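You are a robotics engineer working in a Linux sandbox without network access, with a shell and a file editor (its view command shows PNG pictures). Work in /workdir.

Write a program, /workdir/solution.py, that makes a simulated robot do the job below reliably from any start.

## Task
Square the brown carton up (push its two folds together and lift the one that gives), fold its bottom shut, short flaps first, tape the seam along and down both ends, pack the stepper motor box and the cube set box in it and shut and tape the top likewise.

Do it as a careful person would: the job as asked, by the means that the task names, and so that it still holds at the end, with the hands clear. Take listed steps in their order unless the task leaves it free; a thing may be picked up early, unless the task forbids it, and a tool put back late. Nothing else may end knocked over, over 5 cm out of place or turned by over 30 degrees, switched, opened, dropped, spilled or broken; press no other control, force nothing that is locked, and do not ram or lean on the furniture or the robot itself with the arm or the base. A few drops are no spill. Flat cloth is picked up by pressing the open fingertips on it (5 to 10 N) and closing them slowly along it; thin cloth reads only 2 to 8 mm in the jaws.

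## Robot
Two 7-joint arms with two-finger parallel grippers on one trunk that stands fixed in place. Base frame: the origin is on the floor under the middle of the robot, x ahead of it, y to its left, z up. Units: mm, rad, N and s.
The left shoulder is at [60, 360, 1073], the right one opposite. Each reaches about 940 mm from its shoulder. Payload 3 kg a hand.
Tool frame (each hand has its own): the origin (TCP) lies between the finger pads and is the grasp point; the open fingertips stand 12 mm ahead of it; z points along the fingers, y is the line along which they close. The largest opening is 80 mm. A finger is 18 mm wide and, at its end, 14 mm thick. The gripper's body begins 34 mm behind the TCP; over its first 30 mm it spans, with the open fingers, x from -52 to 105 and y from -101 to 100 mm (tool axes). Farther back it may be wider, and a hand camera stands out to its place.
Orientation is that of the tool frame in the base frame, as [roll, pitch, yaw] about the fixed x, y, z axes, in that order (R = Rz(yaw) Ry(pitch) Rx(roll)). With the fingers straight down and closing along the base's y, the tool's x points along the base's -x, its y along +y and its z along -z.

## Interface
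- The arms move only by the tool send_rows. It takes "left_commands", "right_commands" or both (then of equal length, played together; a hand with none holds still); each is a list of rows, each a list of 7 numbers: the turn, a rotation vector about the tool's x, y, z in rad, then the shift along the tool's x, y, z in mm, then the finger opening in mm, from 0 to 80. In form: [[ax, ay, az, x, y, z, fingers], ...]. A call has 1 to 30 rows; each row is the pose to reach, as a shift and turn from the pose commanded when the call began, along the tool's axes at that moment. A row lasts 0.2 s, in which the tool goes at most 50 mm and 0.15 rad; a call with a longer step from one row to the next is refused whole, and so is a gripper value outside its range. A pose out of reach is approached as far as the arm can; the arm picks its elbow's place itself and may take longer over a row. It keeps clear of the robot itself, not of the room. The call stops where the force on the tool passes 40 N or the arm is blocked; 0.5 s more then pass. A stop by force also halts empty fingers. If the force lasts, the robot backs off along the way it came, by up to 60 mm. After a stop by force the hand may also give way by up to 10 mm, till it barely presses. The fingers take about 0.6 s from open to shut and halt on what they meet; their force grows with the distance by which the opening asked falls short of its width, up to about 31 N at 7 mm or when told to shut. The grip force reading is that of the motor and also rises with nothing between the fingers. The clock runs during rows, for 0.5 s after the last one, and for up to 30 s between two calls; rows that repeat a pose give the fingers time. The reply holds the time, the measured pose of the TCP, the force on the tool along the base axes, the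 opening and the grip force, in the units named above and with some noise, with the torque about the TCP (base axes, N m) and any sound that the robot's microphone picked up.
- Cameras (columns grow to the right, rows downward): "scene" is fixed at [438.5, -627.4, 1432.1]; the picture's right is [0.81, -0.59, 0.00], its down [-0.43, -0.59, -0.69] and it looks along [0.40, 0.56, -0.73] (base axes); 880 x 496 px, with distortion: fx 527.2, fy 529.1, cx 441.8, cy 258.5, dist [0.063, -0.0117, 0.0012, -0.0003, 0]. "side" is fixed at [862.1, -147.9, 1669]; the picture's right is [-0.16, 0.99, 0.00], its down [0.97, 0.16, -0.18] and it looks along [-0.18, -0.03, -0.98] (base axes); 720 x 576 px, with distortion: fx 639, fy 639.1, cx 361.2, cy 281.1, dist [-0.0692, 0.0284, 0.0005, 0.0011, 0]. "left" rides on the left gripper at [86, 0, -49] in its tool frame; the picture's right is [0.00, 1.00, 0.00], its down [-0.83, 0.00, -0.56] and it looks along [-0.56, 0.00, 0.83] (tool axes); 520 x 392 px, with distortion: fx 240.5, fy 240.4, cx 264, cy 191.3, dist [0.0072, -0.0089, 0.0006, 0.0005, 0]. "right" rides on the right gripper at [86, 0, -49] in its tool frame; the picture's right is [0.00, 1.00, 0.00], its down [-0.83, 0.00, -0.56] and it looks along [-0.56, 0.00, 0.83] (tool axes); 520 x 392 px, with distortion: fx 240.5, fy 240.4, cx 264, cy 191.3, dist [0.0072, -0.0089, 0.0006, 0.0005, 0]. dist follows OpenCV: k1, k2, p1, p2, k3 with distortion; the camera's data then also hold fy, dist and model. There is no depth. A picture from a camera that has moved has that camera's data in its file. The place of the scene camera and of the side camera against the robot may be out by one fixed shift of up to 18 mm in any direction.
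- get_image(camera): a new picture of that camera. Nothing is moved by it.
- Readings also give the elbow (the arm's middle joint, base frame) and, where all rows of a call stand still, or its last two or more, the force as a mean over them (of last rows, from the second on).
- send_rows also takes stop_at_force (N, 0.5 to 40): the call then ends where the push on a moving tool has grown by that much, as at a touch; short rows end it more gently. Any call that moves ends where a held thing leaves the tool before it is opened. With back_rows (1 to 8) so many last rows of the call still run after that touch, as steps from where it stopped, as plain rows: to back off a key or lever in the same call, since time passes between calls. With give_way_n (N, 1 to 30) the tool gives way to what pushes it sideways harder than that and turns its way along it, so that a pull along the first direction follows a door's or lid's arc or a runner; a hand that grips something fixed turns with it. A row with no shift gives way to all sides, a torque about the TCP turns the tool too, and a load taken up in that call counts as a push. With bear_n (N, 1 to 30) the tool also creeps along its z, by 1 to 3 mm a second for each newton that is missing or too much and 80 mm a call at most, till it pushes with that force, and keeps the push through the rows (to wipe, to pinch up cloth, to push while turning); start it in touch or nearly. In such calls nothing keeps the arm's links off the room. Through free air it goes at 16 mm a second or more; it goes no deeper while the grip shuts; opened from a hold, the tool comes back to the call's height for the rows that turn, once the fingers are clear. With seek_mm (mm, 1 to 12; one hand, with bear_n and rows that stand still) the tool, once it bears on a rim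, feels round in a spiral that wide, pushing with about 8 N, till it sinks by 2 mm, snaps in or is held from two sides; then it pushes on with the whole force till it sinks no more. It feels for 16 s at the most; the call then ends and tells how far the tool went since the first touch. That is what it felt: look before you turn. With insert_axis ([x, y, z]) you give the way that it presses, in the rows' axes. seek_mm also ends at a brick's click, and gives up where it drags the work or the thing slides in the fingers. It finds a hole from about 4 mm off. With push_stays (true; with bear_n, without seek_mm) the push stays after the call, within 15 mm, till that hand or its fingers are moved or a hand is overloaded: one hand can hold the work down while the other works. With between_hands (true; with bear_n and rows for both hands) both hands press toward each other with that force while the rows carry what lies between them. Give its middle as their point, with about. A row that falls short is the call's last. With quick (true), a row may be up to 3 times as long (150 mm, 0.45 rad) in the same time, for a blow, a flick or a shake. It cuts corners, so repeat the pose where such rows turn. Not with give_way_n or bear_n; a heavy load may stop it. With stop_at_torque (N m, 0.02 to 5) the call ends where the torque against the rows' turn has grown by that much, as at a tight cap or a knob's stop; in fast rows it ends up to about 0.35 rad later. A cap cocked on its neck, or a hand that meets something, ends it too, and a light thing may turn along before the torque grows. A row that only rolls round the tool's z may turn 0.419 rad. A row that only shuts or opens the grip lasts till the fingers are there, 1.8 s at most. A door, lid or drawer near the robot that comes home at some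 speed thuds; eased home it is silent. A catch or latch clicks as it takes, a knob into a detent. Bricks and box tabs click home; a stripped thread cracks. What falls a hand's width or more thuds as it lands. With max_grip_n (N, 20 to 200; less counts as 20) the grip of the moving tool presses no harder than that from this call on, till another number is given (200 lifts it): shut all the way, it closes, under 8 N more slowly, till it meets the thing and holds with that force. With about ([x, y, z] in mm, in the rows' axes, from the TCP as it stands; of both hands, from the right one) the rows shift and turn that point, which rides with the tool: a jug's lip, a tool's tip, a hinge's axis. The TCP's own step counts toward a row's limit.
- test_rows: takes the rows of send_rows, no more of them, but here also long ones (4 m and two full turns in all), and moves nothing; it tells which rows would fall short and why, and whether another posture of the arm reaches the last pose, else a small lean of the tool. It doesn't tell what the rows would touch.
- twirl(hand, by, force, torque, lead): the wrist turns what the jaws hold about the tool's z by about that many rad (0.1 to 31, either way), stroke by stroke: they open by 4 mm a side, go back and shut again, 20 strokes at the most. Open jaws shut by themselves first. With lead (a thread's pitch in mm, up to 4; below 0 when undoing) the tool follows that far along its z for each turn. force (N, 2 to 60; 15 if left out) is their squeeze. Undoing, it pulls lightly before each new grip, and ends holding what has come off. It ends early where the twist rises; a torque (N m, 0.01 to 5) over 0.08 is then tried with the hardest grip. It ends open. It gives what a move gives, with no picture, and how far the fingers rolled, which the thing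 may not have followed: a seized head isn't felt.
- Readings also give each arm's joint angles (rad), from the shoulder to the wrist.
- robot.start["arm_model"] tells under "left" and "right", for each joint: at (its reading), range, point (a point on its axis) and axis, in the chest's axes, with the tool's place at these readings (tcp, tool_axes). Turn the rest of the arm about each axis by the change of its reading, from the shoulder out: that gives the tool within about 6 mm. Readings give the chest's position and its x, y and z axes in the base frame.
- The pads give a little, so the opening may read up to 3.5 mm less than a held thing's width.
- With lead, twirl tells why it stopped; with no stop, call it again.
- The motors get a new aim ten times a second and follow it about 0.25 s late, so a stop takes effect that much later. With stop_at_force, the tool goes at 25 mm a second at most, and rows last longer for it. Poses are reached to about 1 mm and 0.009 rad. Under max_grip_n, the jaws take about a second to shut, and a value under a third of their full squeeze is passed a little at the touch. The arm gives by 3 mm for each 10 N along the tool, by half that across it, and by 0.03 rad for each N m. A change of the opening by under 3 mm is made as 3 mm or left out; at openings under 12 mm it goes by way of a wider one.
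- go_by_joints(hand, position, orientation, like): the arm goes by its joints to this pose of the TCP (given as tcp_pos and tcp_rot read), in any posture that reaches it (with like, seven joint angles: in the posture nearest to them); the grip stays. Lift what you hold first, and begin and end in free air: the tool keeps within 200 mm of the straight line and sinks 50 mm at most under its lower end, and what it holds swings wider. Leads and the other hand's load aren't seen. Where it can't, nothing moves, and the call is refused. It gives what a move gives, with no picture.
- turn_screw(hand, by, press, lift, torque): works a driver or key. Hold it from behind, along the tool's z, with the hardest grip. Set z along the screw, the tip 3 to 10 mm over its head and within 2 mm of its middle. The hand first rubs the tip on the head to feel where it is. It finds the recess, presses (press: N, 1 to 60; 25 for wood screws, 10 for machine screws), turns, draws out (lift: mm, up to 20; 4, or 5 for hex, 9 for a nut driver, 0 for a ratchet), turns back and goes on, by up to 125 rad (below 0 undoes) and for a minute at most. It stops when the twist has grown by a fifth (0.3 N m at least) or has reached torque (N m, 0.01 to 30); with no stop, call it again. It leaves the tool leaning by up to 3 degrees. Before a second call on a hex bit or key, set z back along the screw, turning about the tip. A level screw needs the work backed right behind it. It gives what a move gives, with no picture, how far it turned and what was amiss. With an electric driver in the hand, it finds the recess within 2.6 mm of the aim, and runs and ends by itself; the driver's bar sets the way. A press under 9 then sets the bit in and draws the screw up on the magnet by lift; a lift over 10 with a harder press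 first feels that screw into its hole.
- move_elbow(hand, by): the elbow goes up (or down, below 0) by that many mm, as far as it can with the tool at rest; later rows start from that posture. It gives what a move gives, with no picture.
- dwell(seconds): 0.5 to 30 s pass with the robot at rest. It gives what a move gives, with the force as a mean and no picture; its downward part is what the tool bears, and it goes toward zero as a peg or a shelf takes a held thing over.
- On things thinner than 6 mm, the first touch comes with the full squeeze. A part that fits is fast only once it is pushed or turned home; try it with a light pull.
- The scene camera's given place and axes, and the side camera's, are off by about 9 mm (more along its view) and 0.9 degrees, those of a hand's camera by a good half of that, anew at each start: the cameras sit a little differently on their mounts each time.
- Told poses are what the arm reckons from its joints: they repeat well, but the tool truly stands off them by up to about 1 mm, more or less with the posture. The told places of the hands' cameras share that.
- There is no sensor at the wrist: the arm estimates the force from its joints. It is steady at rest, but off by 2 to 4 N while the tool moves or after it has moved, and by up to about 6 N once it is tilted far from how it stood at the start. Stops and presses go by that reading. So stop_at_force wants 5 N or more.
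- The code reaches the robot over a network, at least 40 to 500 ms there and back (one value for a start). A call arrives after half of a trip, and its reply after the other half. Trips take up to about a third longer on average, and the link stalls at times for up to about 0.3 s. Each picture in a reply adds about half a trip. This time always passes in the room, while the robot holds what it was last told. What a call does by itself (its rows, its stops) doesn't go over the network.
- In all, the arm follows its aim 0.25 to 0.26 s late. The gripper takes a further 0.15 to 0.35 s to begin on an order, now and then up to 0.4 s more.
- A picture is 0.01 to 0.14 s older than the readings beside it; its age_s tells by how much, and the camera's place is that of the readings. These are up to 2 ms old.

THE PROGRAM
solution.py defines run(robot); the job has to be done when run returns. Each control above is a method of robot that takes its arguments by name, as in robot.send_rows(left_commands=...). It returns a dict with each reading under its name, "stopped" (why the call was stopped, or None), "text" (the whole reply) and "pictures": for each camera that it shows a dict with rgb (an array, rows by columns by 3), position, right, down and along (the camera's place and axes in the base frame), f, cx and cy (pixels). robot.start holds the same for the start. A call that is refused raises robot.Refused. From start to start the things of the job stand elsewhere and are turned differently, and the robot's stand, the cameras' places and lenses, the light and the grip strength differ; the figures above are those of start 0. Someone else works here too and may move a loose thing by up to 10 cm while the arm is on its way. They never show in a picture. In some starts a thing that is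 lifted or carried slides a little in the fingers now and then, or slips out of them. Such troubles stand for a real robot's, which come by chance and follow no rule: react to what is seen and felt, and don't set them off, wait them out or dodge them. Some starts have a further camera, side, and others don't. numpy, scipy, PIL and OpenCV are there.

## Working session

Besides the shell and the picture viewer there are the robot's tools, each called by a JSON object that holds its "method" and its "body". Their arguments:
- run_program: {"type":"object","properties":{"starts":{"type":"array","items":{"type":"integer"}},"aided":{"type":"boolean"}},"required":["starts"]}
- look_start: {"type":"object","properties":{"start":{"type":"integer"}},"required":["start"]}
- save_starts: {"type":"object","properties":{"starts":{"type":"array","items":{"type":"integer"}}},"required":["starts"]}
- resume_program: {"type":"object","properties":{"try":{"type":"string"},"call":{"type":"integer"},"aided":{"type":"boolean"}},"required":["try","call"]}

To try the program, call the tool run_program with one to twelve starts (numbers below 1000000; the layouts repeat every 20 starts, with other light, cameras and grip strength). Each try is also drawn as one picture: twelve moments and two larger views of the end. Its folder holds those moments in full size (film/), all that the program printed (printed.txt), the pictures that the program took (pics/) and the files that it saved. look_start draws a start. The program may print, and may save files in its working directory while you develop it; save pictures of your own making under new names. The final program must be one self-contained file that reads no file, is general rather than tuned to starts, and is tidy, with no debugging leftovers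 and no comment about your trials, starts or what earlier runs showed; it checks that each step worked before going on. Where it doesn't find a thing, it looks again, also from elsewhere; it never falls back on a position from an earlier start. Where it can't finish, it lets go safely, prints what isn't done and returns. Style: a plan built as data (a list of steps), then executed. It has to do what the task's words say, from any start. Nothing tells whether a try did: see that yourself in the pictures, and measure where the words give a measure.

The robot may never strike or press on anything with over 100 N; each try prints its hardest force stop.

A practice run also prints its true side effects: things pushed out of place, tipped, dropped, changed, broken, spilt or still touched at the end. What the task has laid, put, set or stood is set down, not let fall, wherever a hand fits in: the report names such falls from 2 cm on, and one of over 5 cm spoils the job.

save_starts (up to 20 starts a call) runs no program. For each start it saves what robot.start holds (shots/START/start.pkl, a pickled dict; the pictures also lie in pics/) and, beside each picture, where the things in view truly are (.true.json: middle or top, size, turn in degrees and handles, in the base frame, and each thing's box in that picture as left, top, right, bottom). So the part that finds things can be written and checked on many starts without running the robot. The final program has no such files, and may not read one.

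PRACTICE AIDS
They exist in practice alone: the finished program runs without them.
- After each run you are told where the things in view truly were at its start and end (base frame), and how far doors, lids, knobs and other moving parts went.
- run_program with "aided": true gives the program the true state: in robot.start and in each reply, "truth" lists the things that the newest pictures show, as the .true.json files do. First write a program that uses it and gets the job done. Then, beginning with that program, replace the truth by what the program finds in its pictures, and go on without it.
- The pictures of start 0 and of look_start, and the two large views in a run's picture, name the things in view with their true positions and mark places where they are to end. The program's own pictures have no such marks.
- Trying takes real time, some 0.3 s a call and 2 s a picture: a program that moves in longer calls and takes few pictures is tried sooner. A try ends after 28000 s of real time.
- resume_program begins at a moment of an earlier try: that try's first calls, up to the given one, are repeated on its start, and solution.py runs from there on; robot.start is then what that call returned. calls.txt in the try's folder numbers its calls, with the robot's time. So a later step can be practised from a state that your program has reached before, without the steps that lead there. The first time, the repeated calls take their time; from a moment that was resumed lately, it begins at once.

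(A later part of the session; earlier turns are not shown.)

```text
truly, at the start (base frame, mm): brown carton middle [668.0, -116.0, 742.0], turned -62.0 degrees; stepper motor box middle [823.0, 44.0, 765.0], turned -159.0 degrees; brown carton inside top [633.0, -135.0, 813.0], turned -62.0 degrees; cube set box middle [776.0, 192.0, 755.0], turned 139.0 degrees; brown carton back bottom flap middle [661.0, -278.0, 751.0], turned to 0.0 degrees (shut 90.0, open 0.0); brown carton front bottom flap middle [596.0, -154.0, 742.0], turned to 0.0 degrees (shut 90.0, open 0.0); brown carton left bottom flap middle [585.0, -125.0, 748.0], turned to 0.0 degrees (shut 90.0, open 0.0); brown carton back wall middle [733.0, -240.0, 751.0], turned to 178.0 degrees (shut 90.0, open 0.0); brown carton left wall middle [654.0, -90.0, 748.0], turned to 2.0 degrees (shut 90.0, open 0.0); brown carton back top flap middle [805.0, -202.0, 751.0], turned to 0.0 degrees (shut 90.0, open 0.0); brown carton front top flap middle [740.0, -79.0, 742.0], turned to 0.0 degrees (shut 90.0, open 0.0); brown carton left top flap middle [723.0, -54.0, 748.0], turned to 0.0 degrees (shut 90.0, open 0.0)
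truly, at the end (base frame, mm): brown carton middle [712.0, -4.0, 856.0], turned 166.0 degrees; stepper motor box middle [795.0, 297.0, 765.0], turned 180.0 degrees; brown carton inside top [695.0, -73.0, 896.0], turned 166.0 degrees; cube set box middle [594.0, 297.0, 755.0], turned 0.0 degrees; brown carton back bottom flap middle [679.0, -114.0, 923.0], turned to 53.3 degrees (shut 90.0, open 0.0); brown carton back wall middle [672.0, -142.0, 856.0], turned to 92.5 degrees (shut 90.0, open 0.0); red tape gun middle [731.0, -280.0, 789.0], turned 165.0 degrees; brown carton right bottom flap middle [628.0, -58.0, 895.0], turned to 95.5 degrees (shut 90.0, open 0.0); brown carton right wall middle [593.0, -48.0, 856.0], turned to 87.5 degrees (shut 90.0, open 0.0); brown carton back top flap middle [672.0, -142.0, 775.0], turned to -0.7 degrees (shut 90.0, open 0.0); brown carton left bottom flap middle [757.0, -87.0, 895.0], turned to 95.0 degrees (shut 90.0, open 0.0); brown carton front bottom flap middle [706.0, -31.0, 924.0], turned to 53.2 degrees (shut 90.0, open 0.0); brown carton right top flap middle [593.0, -48.0, 779.0], turned to 0.0 degrees (shut 90.0, open 0.0)
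truly, parts that move: brown carton back bottom flap turns from 90 (shut) to 0 (open) degrees: 0 at the start, -52.5 to 90.5 on the way, 53.3 at the end; brown carton front bottom flap turns from 90 (shut) to 0 (open) degrees: 0 at the start, -55.4 to 90.5 on the way, 53.2 at the end; brown carton left bottom flap turns from 90 (shut) to 0 (open) degrees: 0 at the start, 0 to 156.7 on the way, 95 at the end; brown carton back wall turns from 90 (shut) to 0 (open) degrees: 178 at the start, 45 to 178 on the way, 92.5 at the end; brown carton left wall turns from 90 (shut) to 0 (open) degrees: 2 at the start, 2 to 135 on the way, 87.5 at the end; brown carton back top flap turns from 90 (shut) to 0 (open) degrees: 0 at the start, -1.4 to 0.6 on the way, -0.7 at the end; brown carton front top flap turns from 90 (shut) to 0 (open) degrees: 0 at the start, -1.3 to 2.2 on the way, 0.7 at the end; brown carton left top flap turns from 90 (shut) to 0 (open) degrees: 0 at the start, 0 to 0 on the way, 0 at the end
#53 Trouble (move the boxes out of the way): the stepper motor box is not where it was.
#216 Trouble (tape the bottom): injected drop 10.
#238 Trouble (ready the gun for the bottom): the tape gun is not where it was.
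#259 Trouble (ready the gun for the bottom): the tape gun is not where it was.
#280 Trouble (ready the gun for the bottom): the tape gun is not where it was.
#302 Trouble (ready the gun for the bottom): stopped in row 3 (right hand): the force on the tool passed its limit at 40 N (the readings are from after the stop).
#307 Not done: ready the gun for the bottom; tape the bottom; leave the gun in its place; check the bottom tape; turn the carton over; spread the long top flaps; pack the step

start 19: the program ran to its end; ended at 1173 s after 578 calls; force stops 0; side effects: none; picture: runs/045_start19/film.png
truly, at the start (base frame, mm): brown carton middle [746.0, -254.0, 742.0], turned -89.0 degrees; stepper motor box middle [733.0, -12.0, 765.0], turned 77.0 degrees; brown carton inside top [706.0, -254.0, 813.0], turned -89.0 degrees; cube set box middle [632.0, 69.0, 755.0], turned 104.0 degrees; brown carton back bottom flap middle [666.0, -394.0, 751.0], turned to 0.0 degrees (shut 90.0, open 0.0); brown carton right bottom flap middle [670.0, -424.0, 744.0], turned to -0.0 degrees (shut 90.0, open 0.0); brown carton front bottom flap middle [665.0, -254.0, 742.0], turned to 0.0 degrees (shut 90.0, open 0.0); brown carton left bottom flap middle [668.0, -224.0, 748.0], turned to 0.0 degrees (shut 90.0, open 0.0); brown carton back wall middle [748.0, -393.0, 751.0], turned to 178.0 degrees (shut 90.0, open 0.0); brown carton right wall middle [748.0, -424.0, 744.0], turned to 2.0 degrees (shut 90.0, open 0.0); brown carton left wall middle [746.0, -223.0, 748.0], turned to 2.0 degrees (shut 90.0, open 0.0); red tape gun middle [744.0, -586.0, 769.0], turned 10.0 degrees
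truly, at the end (base frame, mm): brown carton middle [694.0, 10.0, 787.0], turned -15.0 degrees; stepper motor box middle [640.0, -57.0, 772.0], turned 164.0 degrees; brown carton inside top [676.0, -59.0, 748.0], turned -15.0 degrees; cube set box middle [716.0, -79.0, 762.0], turned -19.0 degrees; brown carton back top flap middle [673.0, -96.0, 833.0], turned to 90.1 degrees (shut 90.0, open 0.0); brown carton back wall middle [664.0, -131.0, 787.0], turned to 92.6 degrees (shut 90.0, open 0.0); brown carton left top flap middle [615.0, -42.0, 829.0], turned to 90.0 degrees (shut 90.0, open 0.0); brown carton left wall middle [580.0, -35.0, 787.0], turned to 87.4 degrees (shut 90.0, open 0.0); brown carton right top flap middle [742.0, -78.0, 829.0], turned to 90.0 degrees (shut 90.0, open 0.0)
truly, parts that move: brown carton back bottom flap turns from 90 (shut) to 0 (open) degrees: 0 at the start, -51 to 90.5 on the way, 90 at the end; brown carton right bottom flap turns from 90 (shut) to 0 (open) degrees: -0 at the start, -0 to 157.2 on the way, 89.7 at the end; brown carton front bottom flap turns from 90 (shut) to 0 (open) degrees: 0 at the start, -52.4 to 90.4 on the way, 90 at the end; brown carton left bottom flap turns from 90 (shut) to 0 (open) degrees: 0 at the start, 0 to 154.9 on the way, 89.7 at the end; brown carton back wall turns from 90 (shut) to 0 (open) degrees: 178 at the start, 45 to 178 on the way, 92.6 at the end; brown carton right wall turns from 90 (shut) to 0 (open) degrees: 2 at the start, 2 to 135 on the way, 87.4 at the end; brown carton left wall turns from 90 (shut) to 0 (open) degrees: 2 at the start, 2 to 135 on the way, 87.4 at the end; brown carton back top flap turns from 90 (shut) to 0 (open) degrees: 0 at the start, -70.9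 to 91.2 on the way, 90.1 at the end
#422 Trouble (tape the top): injected drop 8.
#469 Trouble (tape the top): injected drop 8.
#578 The carton is packed, shut and taped.

start 14: the program ran to its end; ended at 1705 s after 837 calls; force stops 0; side effects: none; picture: runs/045_start14/film.png
truly, at the start (base frame, mm): brown carton middle [755.0, -320.0, 742.0], turned -83.0 degrees; stepper motor box middle [873.0, -94.0, 765.0], turned -151.0 degrees; brown carton inside top [715.0, -325.0, 813.0], turned -83.0 degrees; cube set box middle [748.0, -68.0, 755.0], turned 29.0 degrees; brown carton back bottom flap middle [691.0, -469.0, 751.0], turned to 0.0 degrees (shut 90.0, open 0.0); brown carton right bottom flap middle [699.0, -499.0, 744.0], turned to -0.0 degrees (shut 90.0, open 0.0); brown carton front bottom flap middle [674.0, -331.0, 742.0], turned to 0.0 degrees (shut 90.0, open 0.0); brown carton left bottom flap middle [674.0, -300.0, 748.0], turned to 0.0 degrees (shut 90.0, open 0.0); brown carton back wall middle [772.0, -459.0, 751.0], turned to 178.0 degrees (shut 90.0, open 0.0); brown carton right wall middle [776.0, -489.0, 744.0], turned to 2.0 degrees (shut 90.0, open 0.0); brown carton left wall middle [751.0, -291.0, 748.0], turned to 2.0 degrees (shut 90.0, open 0.0)
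truly, at the end (base frame, mm): brown carton middle [693.0, 8.0, 787.0], turned -14.0 degrees; stepper motor box middle [639.0, -57.0, 772.0], turned -15.0 degrees; brown carton inside top [676.0, -61.0, 748.0], turned -14.0 degrees; cube set box middle [713.0, -81.0, 762.0], turned -15.0 degrees; red tape gun middle [685.0, -280.0, 789.0], turned 149.0 degrees; brown carton back top flap middle [672.0, -105.0, 855.0], turned to 52.6 degrees (shut 90.0, open 0.0); brown carton back wall middle [665.0, -132.0, 787.0], turned to 92.6 degrees (shut 90.0, open 0.0); brown carton left top flap middle [615.0, -45.0, 830.0], turned to 88.6 degrees (shut 90.0, open 0.0); brown carton left wall middle [580.0, -38.0, 787.0], turned to 87.4 degrees (shut 90.0, open 0.0); brown carton right top flap middle [743.0, -79.0, 830.0], turned to 88.6 degrees (shut 90.0, open 0.0); brown carton front top flap middle [687.0, -19.0, 855.0], turned to 52.9 degrees (shut 90.0, open 0.0)
truly, parts that move: brown carton back bottom flap turns from 90 (shut) to 0 (open) degrees: 0 at the start, -52.5 to 90.5 on the way, 90 at the end; brown carton right bottom flap turns from 90 (shut) to 0 (open) degrees: -0 at the start, -0 to 157.7 on the way, 89.7 at the end; brown carton front bottom flap turns from 90 (shut) to 0 (open) degrees: 0 at the start, -52.7 to 90.5 on the way, 90 at the end; brown carton left bottom flap turns from 90 (shut) to 0 (open) degrees: 0 at the start, 0 to 157 on the way, 89.7 at the end; brown carton back wall turns from 90 (shut) to 0 (open) degrees: 178 at the start, 45 to 178 on the way, 92.6 at the end; brown carton right wall turns from 90 (shut) to 0 (open) degrees: 2 at the start, 2 to 135 on the way, 87.4 at the end; brown carton left wall turns from 90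 (shut) to 0 (open) degrees: 2 at the start, 2 to 135 on the way, 87.4 at the end; brown carton back top flap turns from 90 (shut) to 0 (open) degrees: 0 at the start, -72.9 to 91.2 on the way, 52.6 at the end
#245 Trouble (putting the gun down): stopped in row 24 (right hand): the held thing left the tool.
#436 Trouble (tape the top): injected drop 11.
#537 Trouble (ready the gun for the top): the tape gun does not stay where it is put.
#636 Trouble (ready the gun for the top): the tape gun does not stay where it is put.
#735 Trouble (ready the gun for the top): the tape gun does not stay where it is put.
#834 Trouble (ready the gun for the top): the tape gun does not stay where it is put.
#837 Not done: ready the gun for the top; tape the top; leave the gun in its place again; check the top tape.
```

```bash
cd /workdir && ls && wc -l fin/*
```

```text
b.py
crop.py
dev
dry.py
exp
fin
fin_old
fin_v2
fin_v3
fin_v3b
good_v1.py
lg.sh
loc.py
mk.sh
mkst.py
mont.py
pics
runs
shots
solution.py
src
start0
tmp
vis.py
   95 fin/a_head.py
  131 fin/b_models.py
  401 fin/c_vision.py
  115 fin/d_arms.py
  154 fin/e_job.py
  183 fin/f_boxes.py
  170 fin/g_carton.py
   99 fin/h_flaps.py
  113 fin/i_gun.py
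  152 fin/j_tape.py
   76 fin/k_plan.py
 1689 total
```

```bash
cd /workdir && cat fin/i_gun.py
```

```text
# ---------------------------------------------------------------- the tape gun

GUN_GRIP = pose([-46, -17, 0], leaning(-X, 10))     # in the gun's frame


def gun_gap(a, b):
    return np.linalg.norm(carry(a, GUN_BODY[1]) - carry(b, GUN_BODY[1]), axis=1).max()


def grip_gun(job, grip):
    """Take the gun by its handle, at a tool pose that is given in its frame."""
    arms = job.arms
    job.travel(right=moved(job.gun @ grip, 110 * Z), grips={'right': 60})
    seen, worth = refit_gun(job.gun, [job.view('right')])
    if worth < 0.5 or gun_gap(seen, job.gun) > 20:
        raise Trouble('the tape gun is not where it was')
    job.gun = seen
    arms.move(right=moved(seen @ grip, 45 * seen[:3, 2] * np.sign(seen[2, 2])))
    if arms.move(right=seen @ grip, step=5, touch=12):
        raise Trouble('the fingers met something over the tape gun')
    arms.jaws(right=0)
    if not 18 < arms.opening('right') < 24:
        raise Trouble("the grip on the gun's handle is bad")
    if job.gun_home is None:
        job.gun_home = seen


def release_gun(job, place, T):
    """Lower the hand the last bit, to T, and leave the gun at this place."""
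    job.arms.move(right=moved(T, 0.5 * Z), step=3, settle=3)
    job.arms.jaws(right=60)
    job.gun, job.gun_hold = place, None
    job.arms.move(right=moved(T, 110 * Z))


def shift_gun(job, goal):
    """Lay the gun down elsewhere on the bench, with the same side up; tell whether the hand could."""
    up, lift = np.sign(job.gun[2, 2]) * Z, (15 if abs(job.gun[2, 2]) > 0.99 else 40) * Z
    around = [job.bench_block()] + job.carton.parts() + placed(job.gun, GUN_BODY)
    for x, (side, lean) in itertools.product((-62, -95, -134), ((-1, 10), (1, 0), (1, -20), (-1, 28))):
        grip = pose([x, -17, 0], facing(-up, side * X) @ turn(Y, -lean))
        start, end = job.gun @ grip, goal @ grip
        way = job.over('right', start) + [moved(start, lift), moved(end, lift), end]
        if clearance(placed(start, hand_shape(60)), around) > 2 and job.arms.reaches(right=way):
            grip_gun(job, grip)
            job.arms.move(right=[moved(job.arms.aim['right'], lift), moved(end, lift)], step=20, spin=6)
            release_gun(job, goal, end)
            return True
    return False


def draw_gun(job, toward):
    """Press on the roll of a gun whose handle no grip reaches, and slide it a little toward a place."""
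    level = abs(job.gun[2, 2])
    top = carry(job.gun, [35, 7, 0]) + Z / max(level / 26, np.sqrt(max(1 - level ** 2, 0)) / 55)
    start = fingertip(top, leaning(heading(yaw_of(SHOULDER['right'] - top)), 30), 1)
    job.travel(right=moved(start, 40 * Z), grips={'right': 30})
    job.arms.move(right=moved(start, -7 * Z), step=5, settle=2)
    job.arms.move(right=moved(start, 80 * heading(yaw_of(toward - top)) - 7 * Z), step=10, settle=2)


def flip_gun(job):
    """Turn the gun end over end: lift the end of its handle, stand it on its nose and lay it down the other way.

    The hand makes part of that turn; for the rest the handle pivots in the jaws."""
    yaw = yaw_of(job.gun[:, 0])
    forward, length = heading(yaw), 288
    start = pose(carry(job.gun, [-134, -17, 0]), leaning(forward, -45))
    nose = np.r_[start[:2, 3], job.gun[2, 3]]
    down = [pose(nose + length * (s * Z + c * forward), leaning(forward, lean))
            for slope, lean in ((70, 65), (55, 62), (40, 55), (25, 42), (12, 30), (3, 22), (0, 22))
            for s, c in [sin_cos(slope)]]
    up = [moved(start, 300 * Z), moved(down[0], 35 * Z)]
    if not job.arms.reaches(right=job.over('right', start) + up + down):
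        raise Trouble('the right hand cannot turn the tape gun over')
    grip_gun(job, np.linalg.inv(job.gun) @ start)
    job.arms.move(right=up, step=20, spin=6)
    job.arms.move(right=down[:-1], step=10, spin=4)
    release_gun(job, lying_gun(*job.gun[:2, 3], yaw + 180, job.bench, True), down[-1])


def bring_gun(job, goal):
    """See to it that the gun lies at this place, however it lies now."""
    overturned = lying_gun(job.near_edge + 100, job.carton.y - 445, -90, job.bench, False)
    for _ in range(7):
        if gun_gap(job.gun, goal) < 20:
            return
        job.rest(*HANDS)
        if gun_gap(job.gun, overturned) < 20:
            flip_gun(job)
        elif not shift_gun(job, goal if job.gun[2, 2] > 0 else overturned):
            draw_gun(job, overturned[:3, 3])
        job.see_gun()
    raise Trouble('the tape gun does not stay where it is put')


def ready_gun(job):
    """See that the gun lies where it belongs, or as near to that as the hand can lift it."""
    gun = job.see_gun()
    home = gun if job.gun_home is None else job.gun_home
    for nearer in range(0, 150, 25):
        place = moved(home, nearer * heading(yaw_of(SHOULDER['right'] - home[:3, 3])))
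        if job.reaches(right=place @ GUN_GRIP):
            return bring_gun(job, place)
    raise Trouble('the tape gun lies out of reach')


def return_gun(job):
    job.see_gun()
    bring_gun(job, job.gun_home)
    job.gun_home = None
```

```bash
cd /workdir && cat fin/a_head.py fin/b_models.py fin/d_arms.py
```

```text
"""Square a flat carton, shut and tape its bottom, pack two boxes in it, shut and tape its top.

Things are found with the two hand cameras, by fitting their shapes to coloured outlines.
The job is the list PLAN at the end of the file. Lengths are in mm, angles in degrees.
"""
import itertools
from collections import Counter
from dataclasses import dataclass, replace

import cv2
import numpy as np
from scipy.optimize import least_squares
from scipy.spatial.transform import Rotation


class Trouble(Exception):
    """A step did not go as meant; it may be tried again."""


def attempt(name, act, *args):
    """Tell whether this went well, and print what went wrong if not."""
    try:
        act(*args)
    except Trouble as trouble:
        print(f'Trouble ({name}): {trouble}.')
        return False
    return True


# ---------------------------------------------------------------- geometry

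X, Y, Z = np.eye(3)


def unit(v):
    return np.asarray(v, float) / np.linalg.norm(v)


def sin_cos(angle):
    return np.sin(np.radians(angle)), np.cos(np.radians(angle))


def wrap(angle, period=360):
    return (angle + period / 2) % period - period / 2


def heading(yaw):
    s, c = sin_cos(yaw)
    return np.array([c, s, 0.0])


def yaw_of(v):
    return np.degrees(np.arctan2(v[1], v[0]))


def turn(axis, angle):
    return Rotation.from_rotvec(unit(axis) * np.radians(angle)).as_matrix()


def pose(position, rotation=np.eye(3)):
    T = np.eye(4)
    T[:3, :3], T[:3, 3] = rotation, position
    return T


def moved(T, by):
    return pose(T[:3, 3] + by, T[:3, :3])


def carry(T, points):
    return np.asarray(points) @ T[:3, :3].T + T[:3, 3]


def facing(z, x):
    """Axes with this z, and with their x as near to the given one as may be."""
    z = unit(z)
    y = unit(np.cross(z, x))
    return np.column_stack([np.cross(y, z), y, z])


def leaning(side, lean=0):
    """Fingers down with the camera on this side, and the wrist leant over to it."""
    s, c = sin_cos(lean)
    return facing(-Z * c - unit(side) * s, unit(side) * c - Z * s)


def fingertip(point, rotation, edge=0):
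    """The tool pose that has the fingers' end at this point; edge 1 is their edge by the camera."""
    return pose(point - rotation @ [9 * edge, 0, 12], rotation)


def flat_distance(a, b):
    return np.hypot(a[0] - b[0], a[1] - b[1])


# ---------------------------------------------------------------- shapes: lists of convex parts

LENGTH, WIDTH, BOARD, FLAP = 200.0, 140.0, 3.2, 70.5
LONG_HINGE, SHORT_HINGE = 45.7, 41.8        # from the middle of the walls to the flaps' creases
FLAT = 2.3                                  # the angle between the walls of the flat carton
STEPPER, CUBE = 'stepper motor box', 'cube set box'
BOX_SIZE = {STEPPER: (70.0, 50.0, 50.0), CUBE: (80.0, 55.0, 30.0)}
BOX_COLOUR = {STEPPER: 'blue', CUBE: 'green'}
ROLLER = np.array([141.5, -50.5, 0.0])      # in the gun's frame, whose x runs from handle to nose
HANDLE_WIDTH, HANDLE_HALF_HEIGHT = 20.5, 12.5
GUN_HEIGHT = 29.0                           # of that frame over the bench
CORNERS = np.array(list(itertools.product((-1.0, 1.0), repeat=3)))


def block(xs, ys, zs):
    return np.array(list(itertools.product(xs, ys, zs)), float)


def disc(x, y, z, radius):
    return np.array([[x, y, z] + radius * heading(yaw) for yaw in range(0, 360, 15)])


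def placed(T, parts):
    return [carry(T, part) for part in parts]


def lowest(parts):
    return np.vstack(parts)[:, 2].min()


def highest(parts):
    return np.vstack(parts)[:, 2].max()


@dataclass(frozen=True)
class Carton:
    """The carton at rest on the bench.

    Its frame lies at its middle, with x along the long walls and z toward the end that is worked on.
    Flaps are listed by their side (-y, +x, +y, -x); 0 is straight out and 90 is shut."""
    bench: float
    x: float
    y: float
    yaw: float
    wall: float = FLAT
    flaps: tuple = (0, 0, 0, 0)
    other_flaps: float = 0
    roll: float = 90
    pitch: float = 0

    def shape(self):
        s, c = sin_cos(self.wall)
        long, short = X * LENGTH / 2, np.array([c, s, 0]) * WIDTH / 2
        parts = []
        for i, (middle, along) in enumerate(((-short, long), (long, short), (short, -long), (-long, -short))):
            way = unit(along)
            out = np.array([way[1], -way[0], 0])
            middle, hinge = middle + out * BOARD / 2, (LONG_HINGE, SHORT_HINGE)[i % 2]
            parts.append(middle + CORNERS @ [along, out * BOARD / 2, Z * hinge])
            for end, angle in ((Z, self.flaps[i]), (-Z, self.other_flaps)):
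                s, c = sin_cos(angle)
                reach = (end * c - out * s) * FLAP / 2
                parts.append(middle + end * hinge + reach
                             + CORNERS @ [along - 3.5 * way, (out * c + end * s) * BOARD / 2, reach])
        return parts

    def axes(self):
        return Rotation.from_euler('xyz', [self.roll, self.pitch, self.yaw], degrees=True).as_matrix()

    def parts(self):
        parts = placed(pose([self.x, self.y, 0], self.axes()), self.shape())
        return [part + rise for rise in [Z * (self.bench - lowest(parts))] for part in parts]

    def frame(self):
        return pose(np.mean(self.parts()[::3], axis=(0, 1)), self.axes())

    def mouth(self):
        """The same frame, at the level of the long flaps' creases."""
        return self.frame() @ pose(Z * LONG_HINGE)


@dataclass(frozen=True)
class Box:
    """A box at rest on a level; its size is given as it stands, the longer side first."""
    level: float
    x: float
    y: float
    yaw: float
    size: tuple

    def frame(self):
        return pose([self.x, self.y, self.level], turn(Z, self.yaw))

    def parts(self):
        return placed(self.frame(), [(CORNERS + Z) * self.size / 2])


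def lying_gun(x, y, yaw, bench, upright):
    """The gun's frame as it lies on its plate, or overturned on its roll and the end of its handle."""
    return pose([x, y, bench + GUN_HEIGHT], turn(Z, yaw) @ (np.eye(3) if upright else turn(X, 180) @ turn(Y, 4)))


GUN_RED = {True: [block((-150.5, -24), (-26.5, -7), (-10.5, 15)), disc(36.2, 10, 25.3, 36.4)],     # when upright
           False: [block((-152, -47), (-28, -7.5), (-12, 10.5)), disc(36, 7, -25.7, 36.4)[2:11]]}
GUN_BODY = [block((-152, -24), (-28, -6), (-15, 16)), block((-30, 154), (-63, 65), (-29, 26))]


def finger_shape(opening):
    return [block((-9, 9), (s * opening / 2, s * (opening / 2 + thick)), zs)
            for s in (-1, 1) for thick, zs in ((14, (-8, 12)), (19, (-20, -8)), (26, (-36, -20)))]


def hand_shape(opening):
    return finger_shape(opening) + [block((-24, 24), (-101, 101), (-100, -35)),
                                    block((-52, -20), (-15, 15), (-85, -45)),
                                    block((20, 106), (-17, 17), (-85, -47))]


def clearance(parts, others):
    """A lower bound of the gap between two sets of blocks; below 0 where they overlap."""
    least = np.inf
    for a, b in itertools.product(parts, others):
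        edges = [part[[4, 2, 1]] - part[0] for part in (a, b)]
        ways = np.vstack([*edges, np.cross(edges[0][:, None], edges[1][None]).reshape(-1, 3)])
        size = np.linalg.norm(ways, axis=1)
        ways = ways[size > 1e-6] / size[size > 1e-6, None]
        p, q = a @ ways.T, b @ ways.T
        least = min(least, np.maximum(p.min(0) - q.max(0), q.min(0) - p.max(0)).max())
    return least


# ---------------------------------------------------------------- moving

HANDS = ('left', 'right')
SIDE = {'left': 1, 'right': -1}
SHOULDER = {hand: np.array([60.0, 360.0 * SIDE[hand], 1073.0]) for hand in HANDS}
WRIST_MIDDLE = {'left': -65, 'right': 40}       # the middle of the yaws that each wrist can take
DOWN = leaning(-X)
REST = {hand: pose([500, 360 * SIDE[hand], 1080], DOWN) for hand in HANDS}
EASY_JOINTS = [0.0, -0.3, 0.0, 2.4, 0.0, 1.1, 0.0]


def coordinates(hand, T):
    """A pose as position, tilt from straight down and yaw; a line in these never overwinds the wrist."""
    axis = np.cross(-Z, T[:3, 2])
    tilt = axis * np.arctan2(np.linalg.norm(axis), -T[2, 2]) / (np.linalg.norm(axis) + 1e-9)
    yaw = yaw_of(Rotation.from_rotvec(-tilt).apply(-T[:3, 0]))
    return np.r_[T[:3, 3], np.degrees(tilt), WRIST_MIDDLE[hand] + wrap(yaw - WRIST_MIDDLE[hand])]


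def line(hand, start, end, count):
    """So many poses from just after start to end."""
    return [pose(c[:3], Rotation.from_rotvec(np.radians(c[3:6])).as_matrix() @ turn(Z, c[6]) @ DOWN)
            for c in np.linspace(coordinates(hand, start), coordinates(hand, end), count + 1)[1:]]


def within_arm(hand, T):
    """A first, rough test of reach."""
    return np.linalg.norm(T[:3, 3] - 210 * T[:3, 2] - SHOULDER[hand]) < 790


class Arms:
    """Both arms. A way is a pose or a list of poses; the hands pass those of their ways together."""

    def __init__(self, robot):
        self.robot, self.reply, self.sounds = robot, robot.start, []
        self.aim = {hand: self.at(hand) for hand in HANDS}
        self.grip = {hand: min(max(self.opening(hand), 0), 80) for hand in HANDS}

    def at(self, hand):
        return pose(self.reply[hand + '_tcp_pos'],
                    Rotation.from_euler('xyz', self.reply[hand + '_tcp_rot']).as_matrix())

    def force(self, hand):
        return np.array(self.reply[hand + '_contact_force'])

    def opening(self, hand):
        return self.reply[hand + '_opening']

    def paths(self, ways, step, spin):
        """The ways cut into steps of at most so many mm and degrees."""
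        ways = {hand: way if isinstance(way, list) else [way] for hand, way in ways.items()}
        paths = {hand: [self.aim[hand]] for hand in ways}
        for k in range(max(map(len, ways.values()))):
            legs = {hand: (paths[hand][-1], way[min(k, len(way) - 1)]) for hand, way in ways.items()}
            spans = [coordinates(hand, end) - coordinates(hand, start) for hand, (start, end) in legs.items()]
            count = max(max(np.linalg.norm(d[:3]) / step, (np.linalg.norm(d[3:6]) + abs(d[6])) / spin) for d in spans)
            for hand, leg in legs.items():
                paths[hand] += line(hand, *leg, int(np.ceil(count - 1e-3)))
        return {hand: path[1:] for hand, path in paths.items()}

    def commands(self, paths):
        rows = {}
        for hand, path in paths.items():
            steps = [np.linalg.inv(self.aim[hand]) @ T for T in path]
            rows[hand + '_commands'] = [np.r_[Rotation.from_matrix(T[:3, :3]).as_rotvec(), T[:3, 3],
                                              self.grip[hand]].tolist() for T in steps]
        return rows

    def reaches(self, **ways):
        paths = {hand: path or [self.aim[hand]] for hand, path in self.paths(ways, 250, 45).items()}
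        try:
            return self.robot.test_rows(**self.commands(paths))['text'].startswith('every row is in reach')
        except self.robot.Refused:
            return False

    def move(self, step=40, spin=8, settle=0, grips=None, touch=None, **ways):
        """Follow the ways. With touch (N), stop at such a push and tell whether there was one."""
        self.grip.update(grips or {})
        paths = self.paths(ways, step, spin)
        for hand, path in paths.items():
            path += (path or [self.aim[hand]])[-1:] * settle
        for first in range(0, max(map(len, paths.values())), 30):
            part = {hand: path[first:first + 30] for hand, path in paths.items()}
            self.hear(self.robot.send_rows(**self.commands(part), **({'stop_at_force': touch} if touch else {})))
            stopped = self.reply['stopped'] or ('out of reach' in self.reply['text'] and 'a pose is out of reach')
            if stopped:
                self.aim.update({hand: self.at(hand) for hand in paths})
                if touch and 'as was asked' in stopped:
                    return True
                raise Trouble(stopped.split(';')[0])
            self.aim.update({hand: path[-1] for hand, path in part.items()})
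        return False

    def hear(self, reply):
        self.reply = reply
        self.sounds += [word for text in reply['text'].split('\n') if text.startswith('heard')
                        for word in text.replace(',', ' ').split()[1:]]

    def jaws(self, **grips):
        self.move(settle=5, grips=grips, **{hand: self.aim[hand] for hand in grips})

    def wait(self, seconds):
        self.hear(self.robot.dwell(seconds=seconds))

    def ease(self, hand, T):
        """Take an easy posture at this pose, which also makes the aim exact again."""
        try:
            self.hear(self.robot.go_by_joints(
                hand=hand, position=T[:3, 3].tolist(), like=EASY_JOINTS,
                orientation=Rotation.from_matrix(T[:3, :3]).as_euler('xyz').tolist()))
        except self.robot.Refused:
            return
        self.aim[hand] = self.at(hand) if self.reply['stopped'] else T
```

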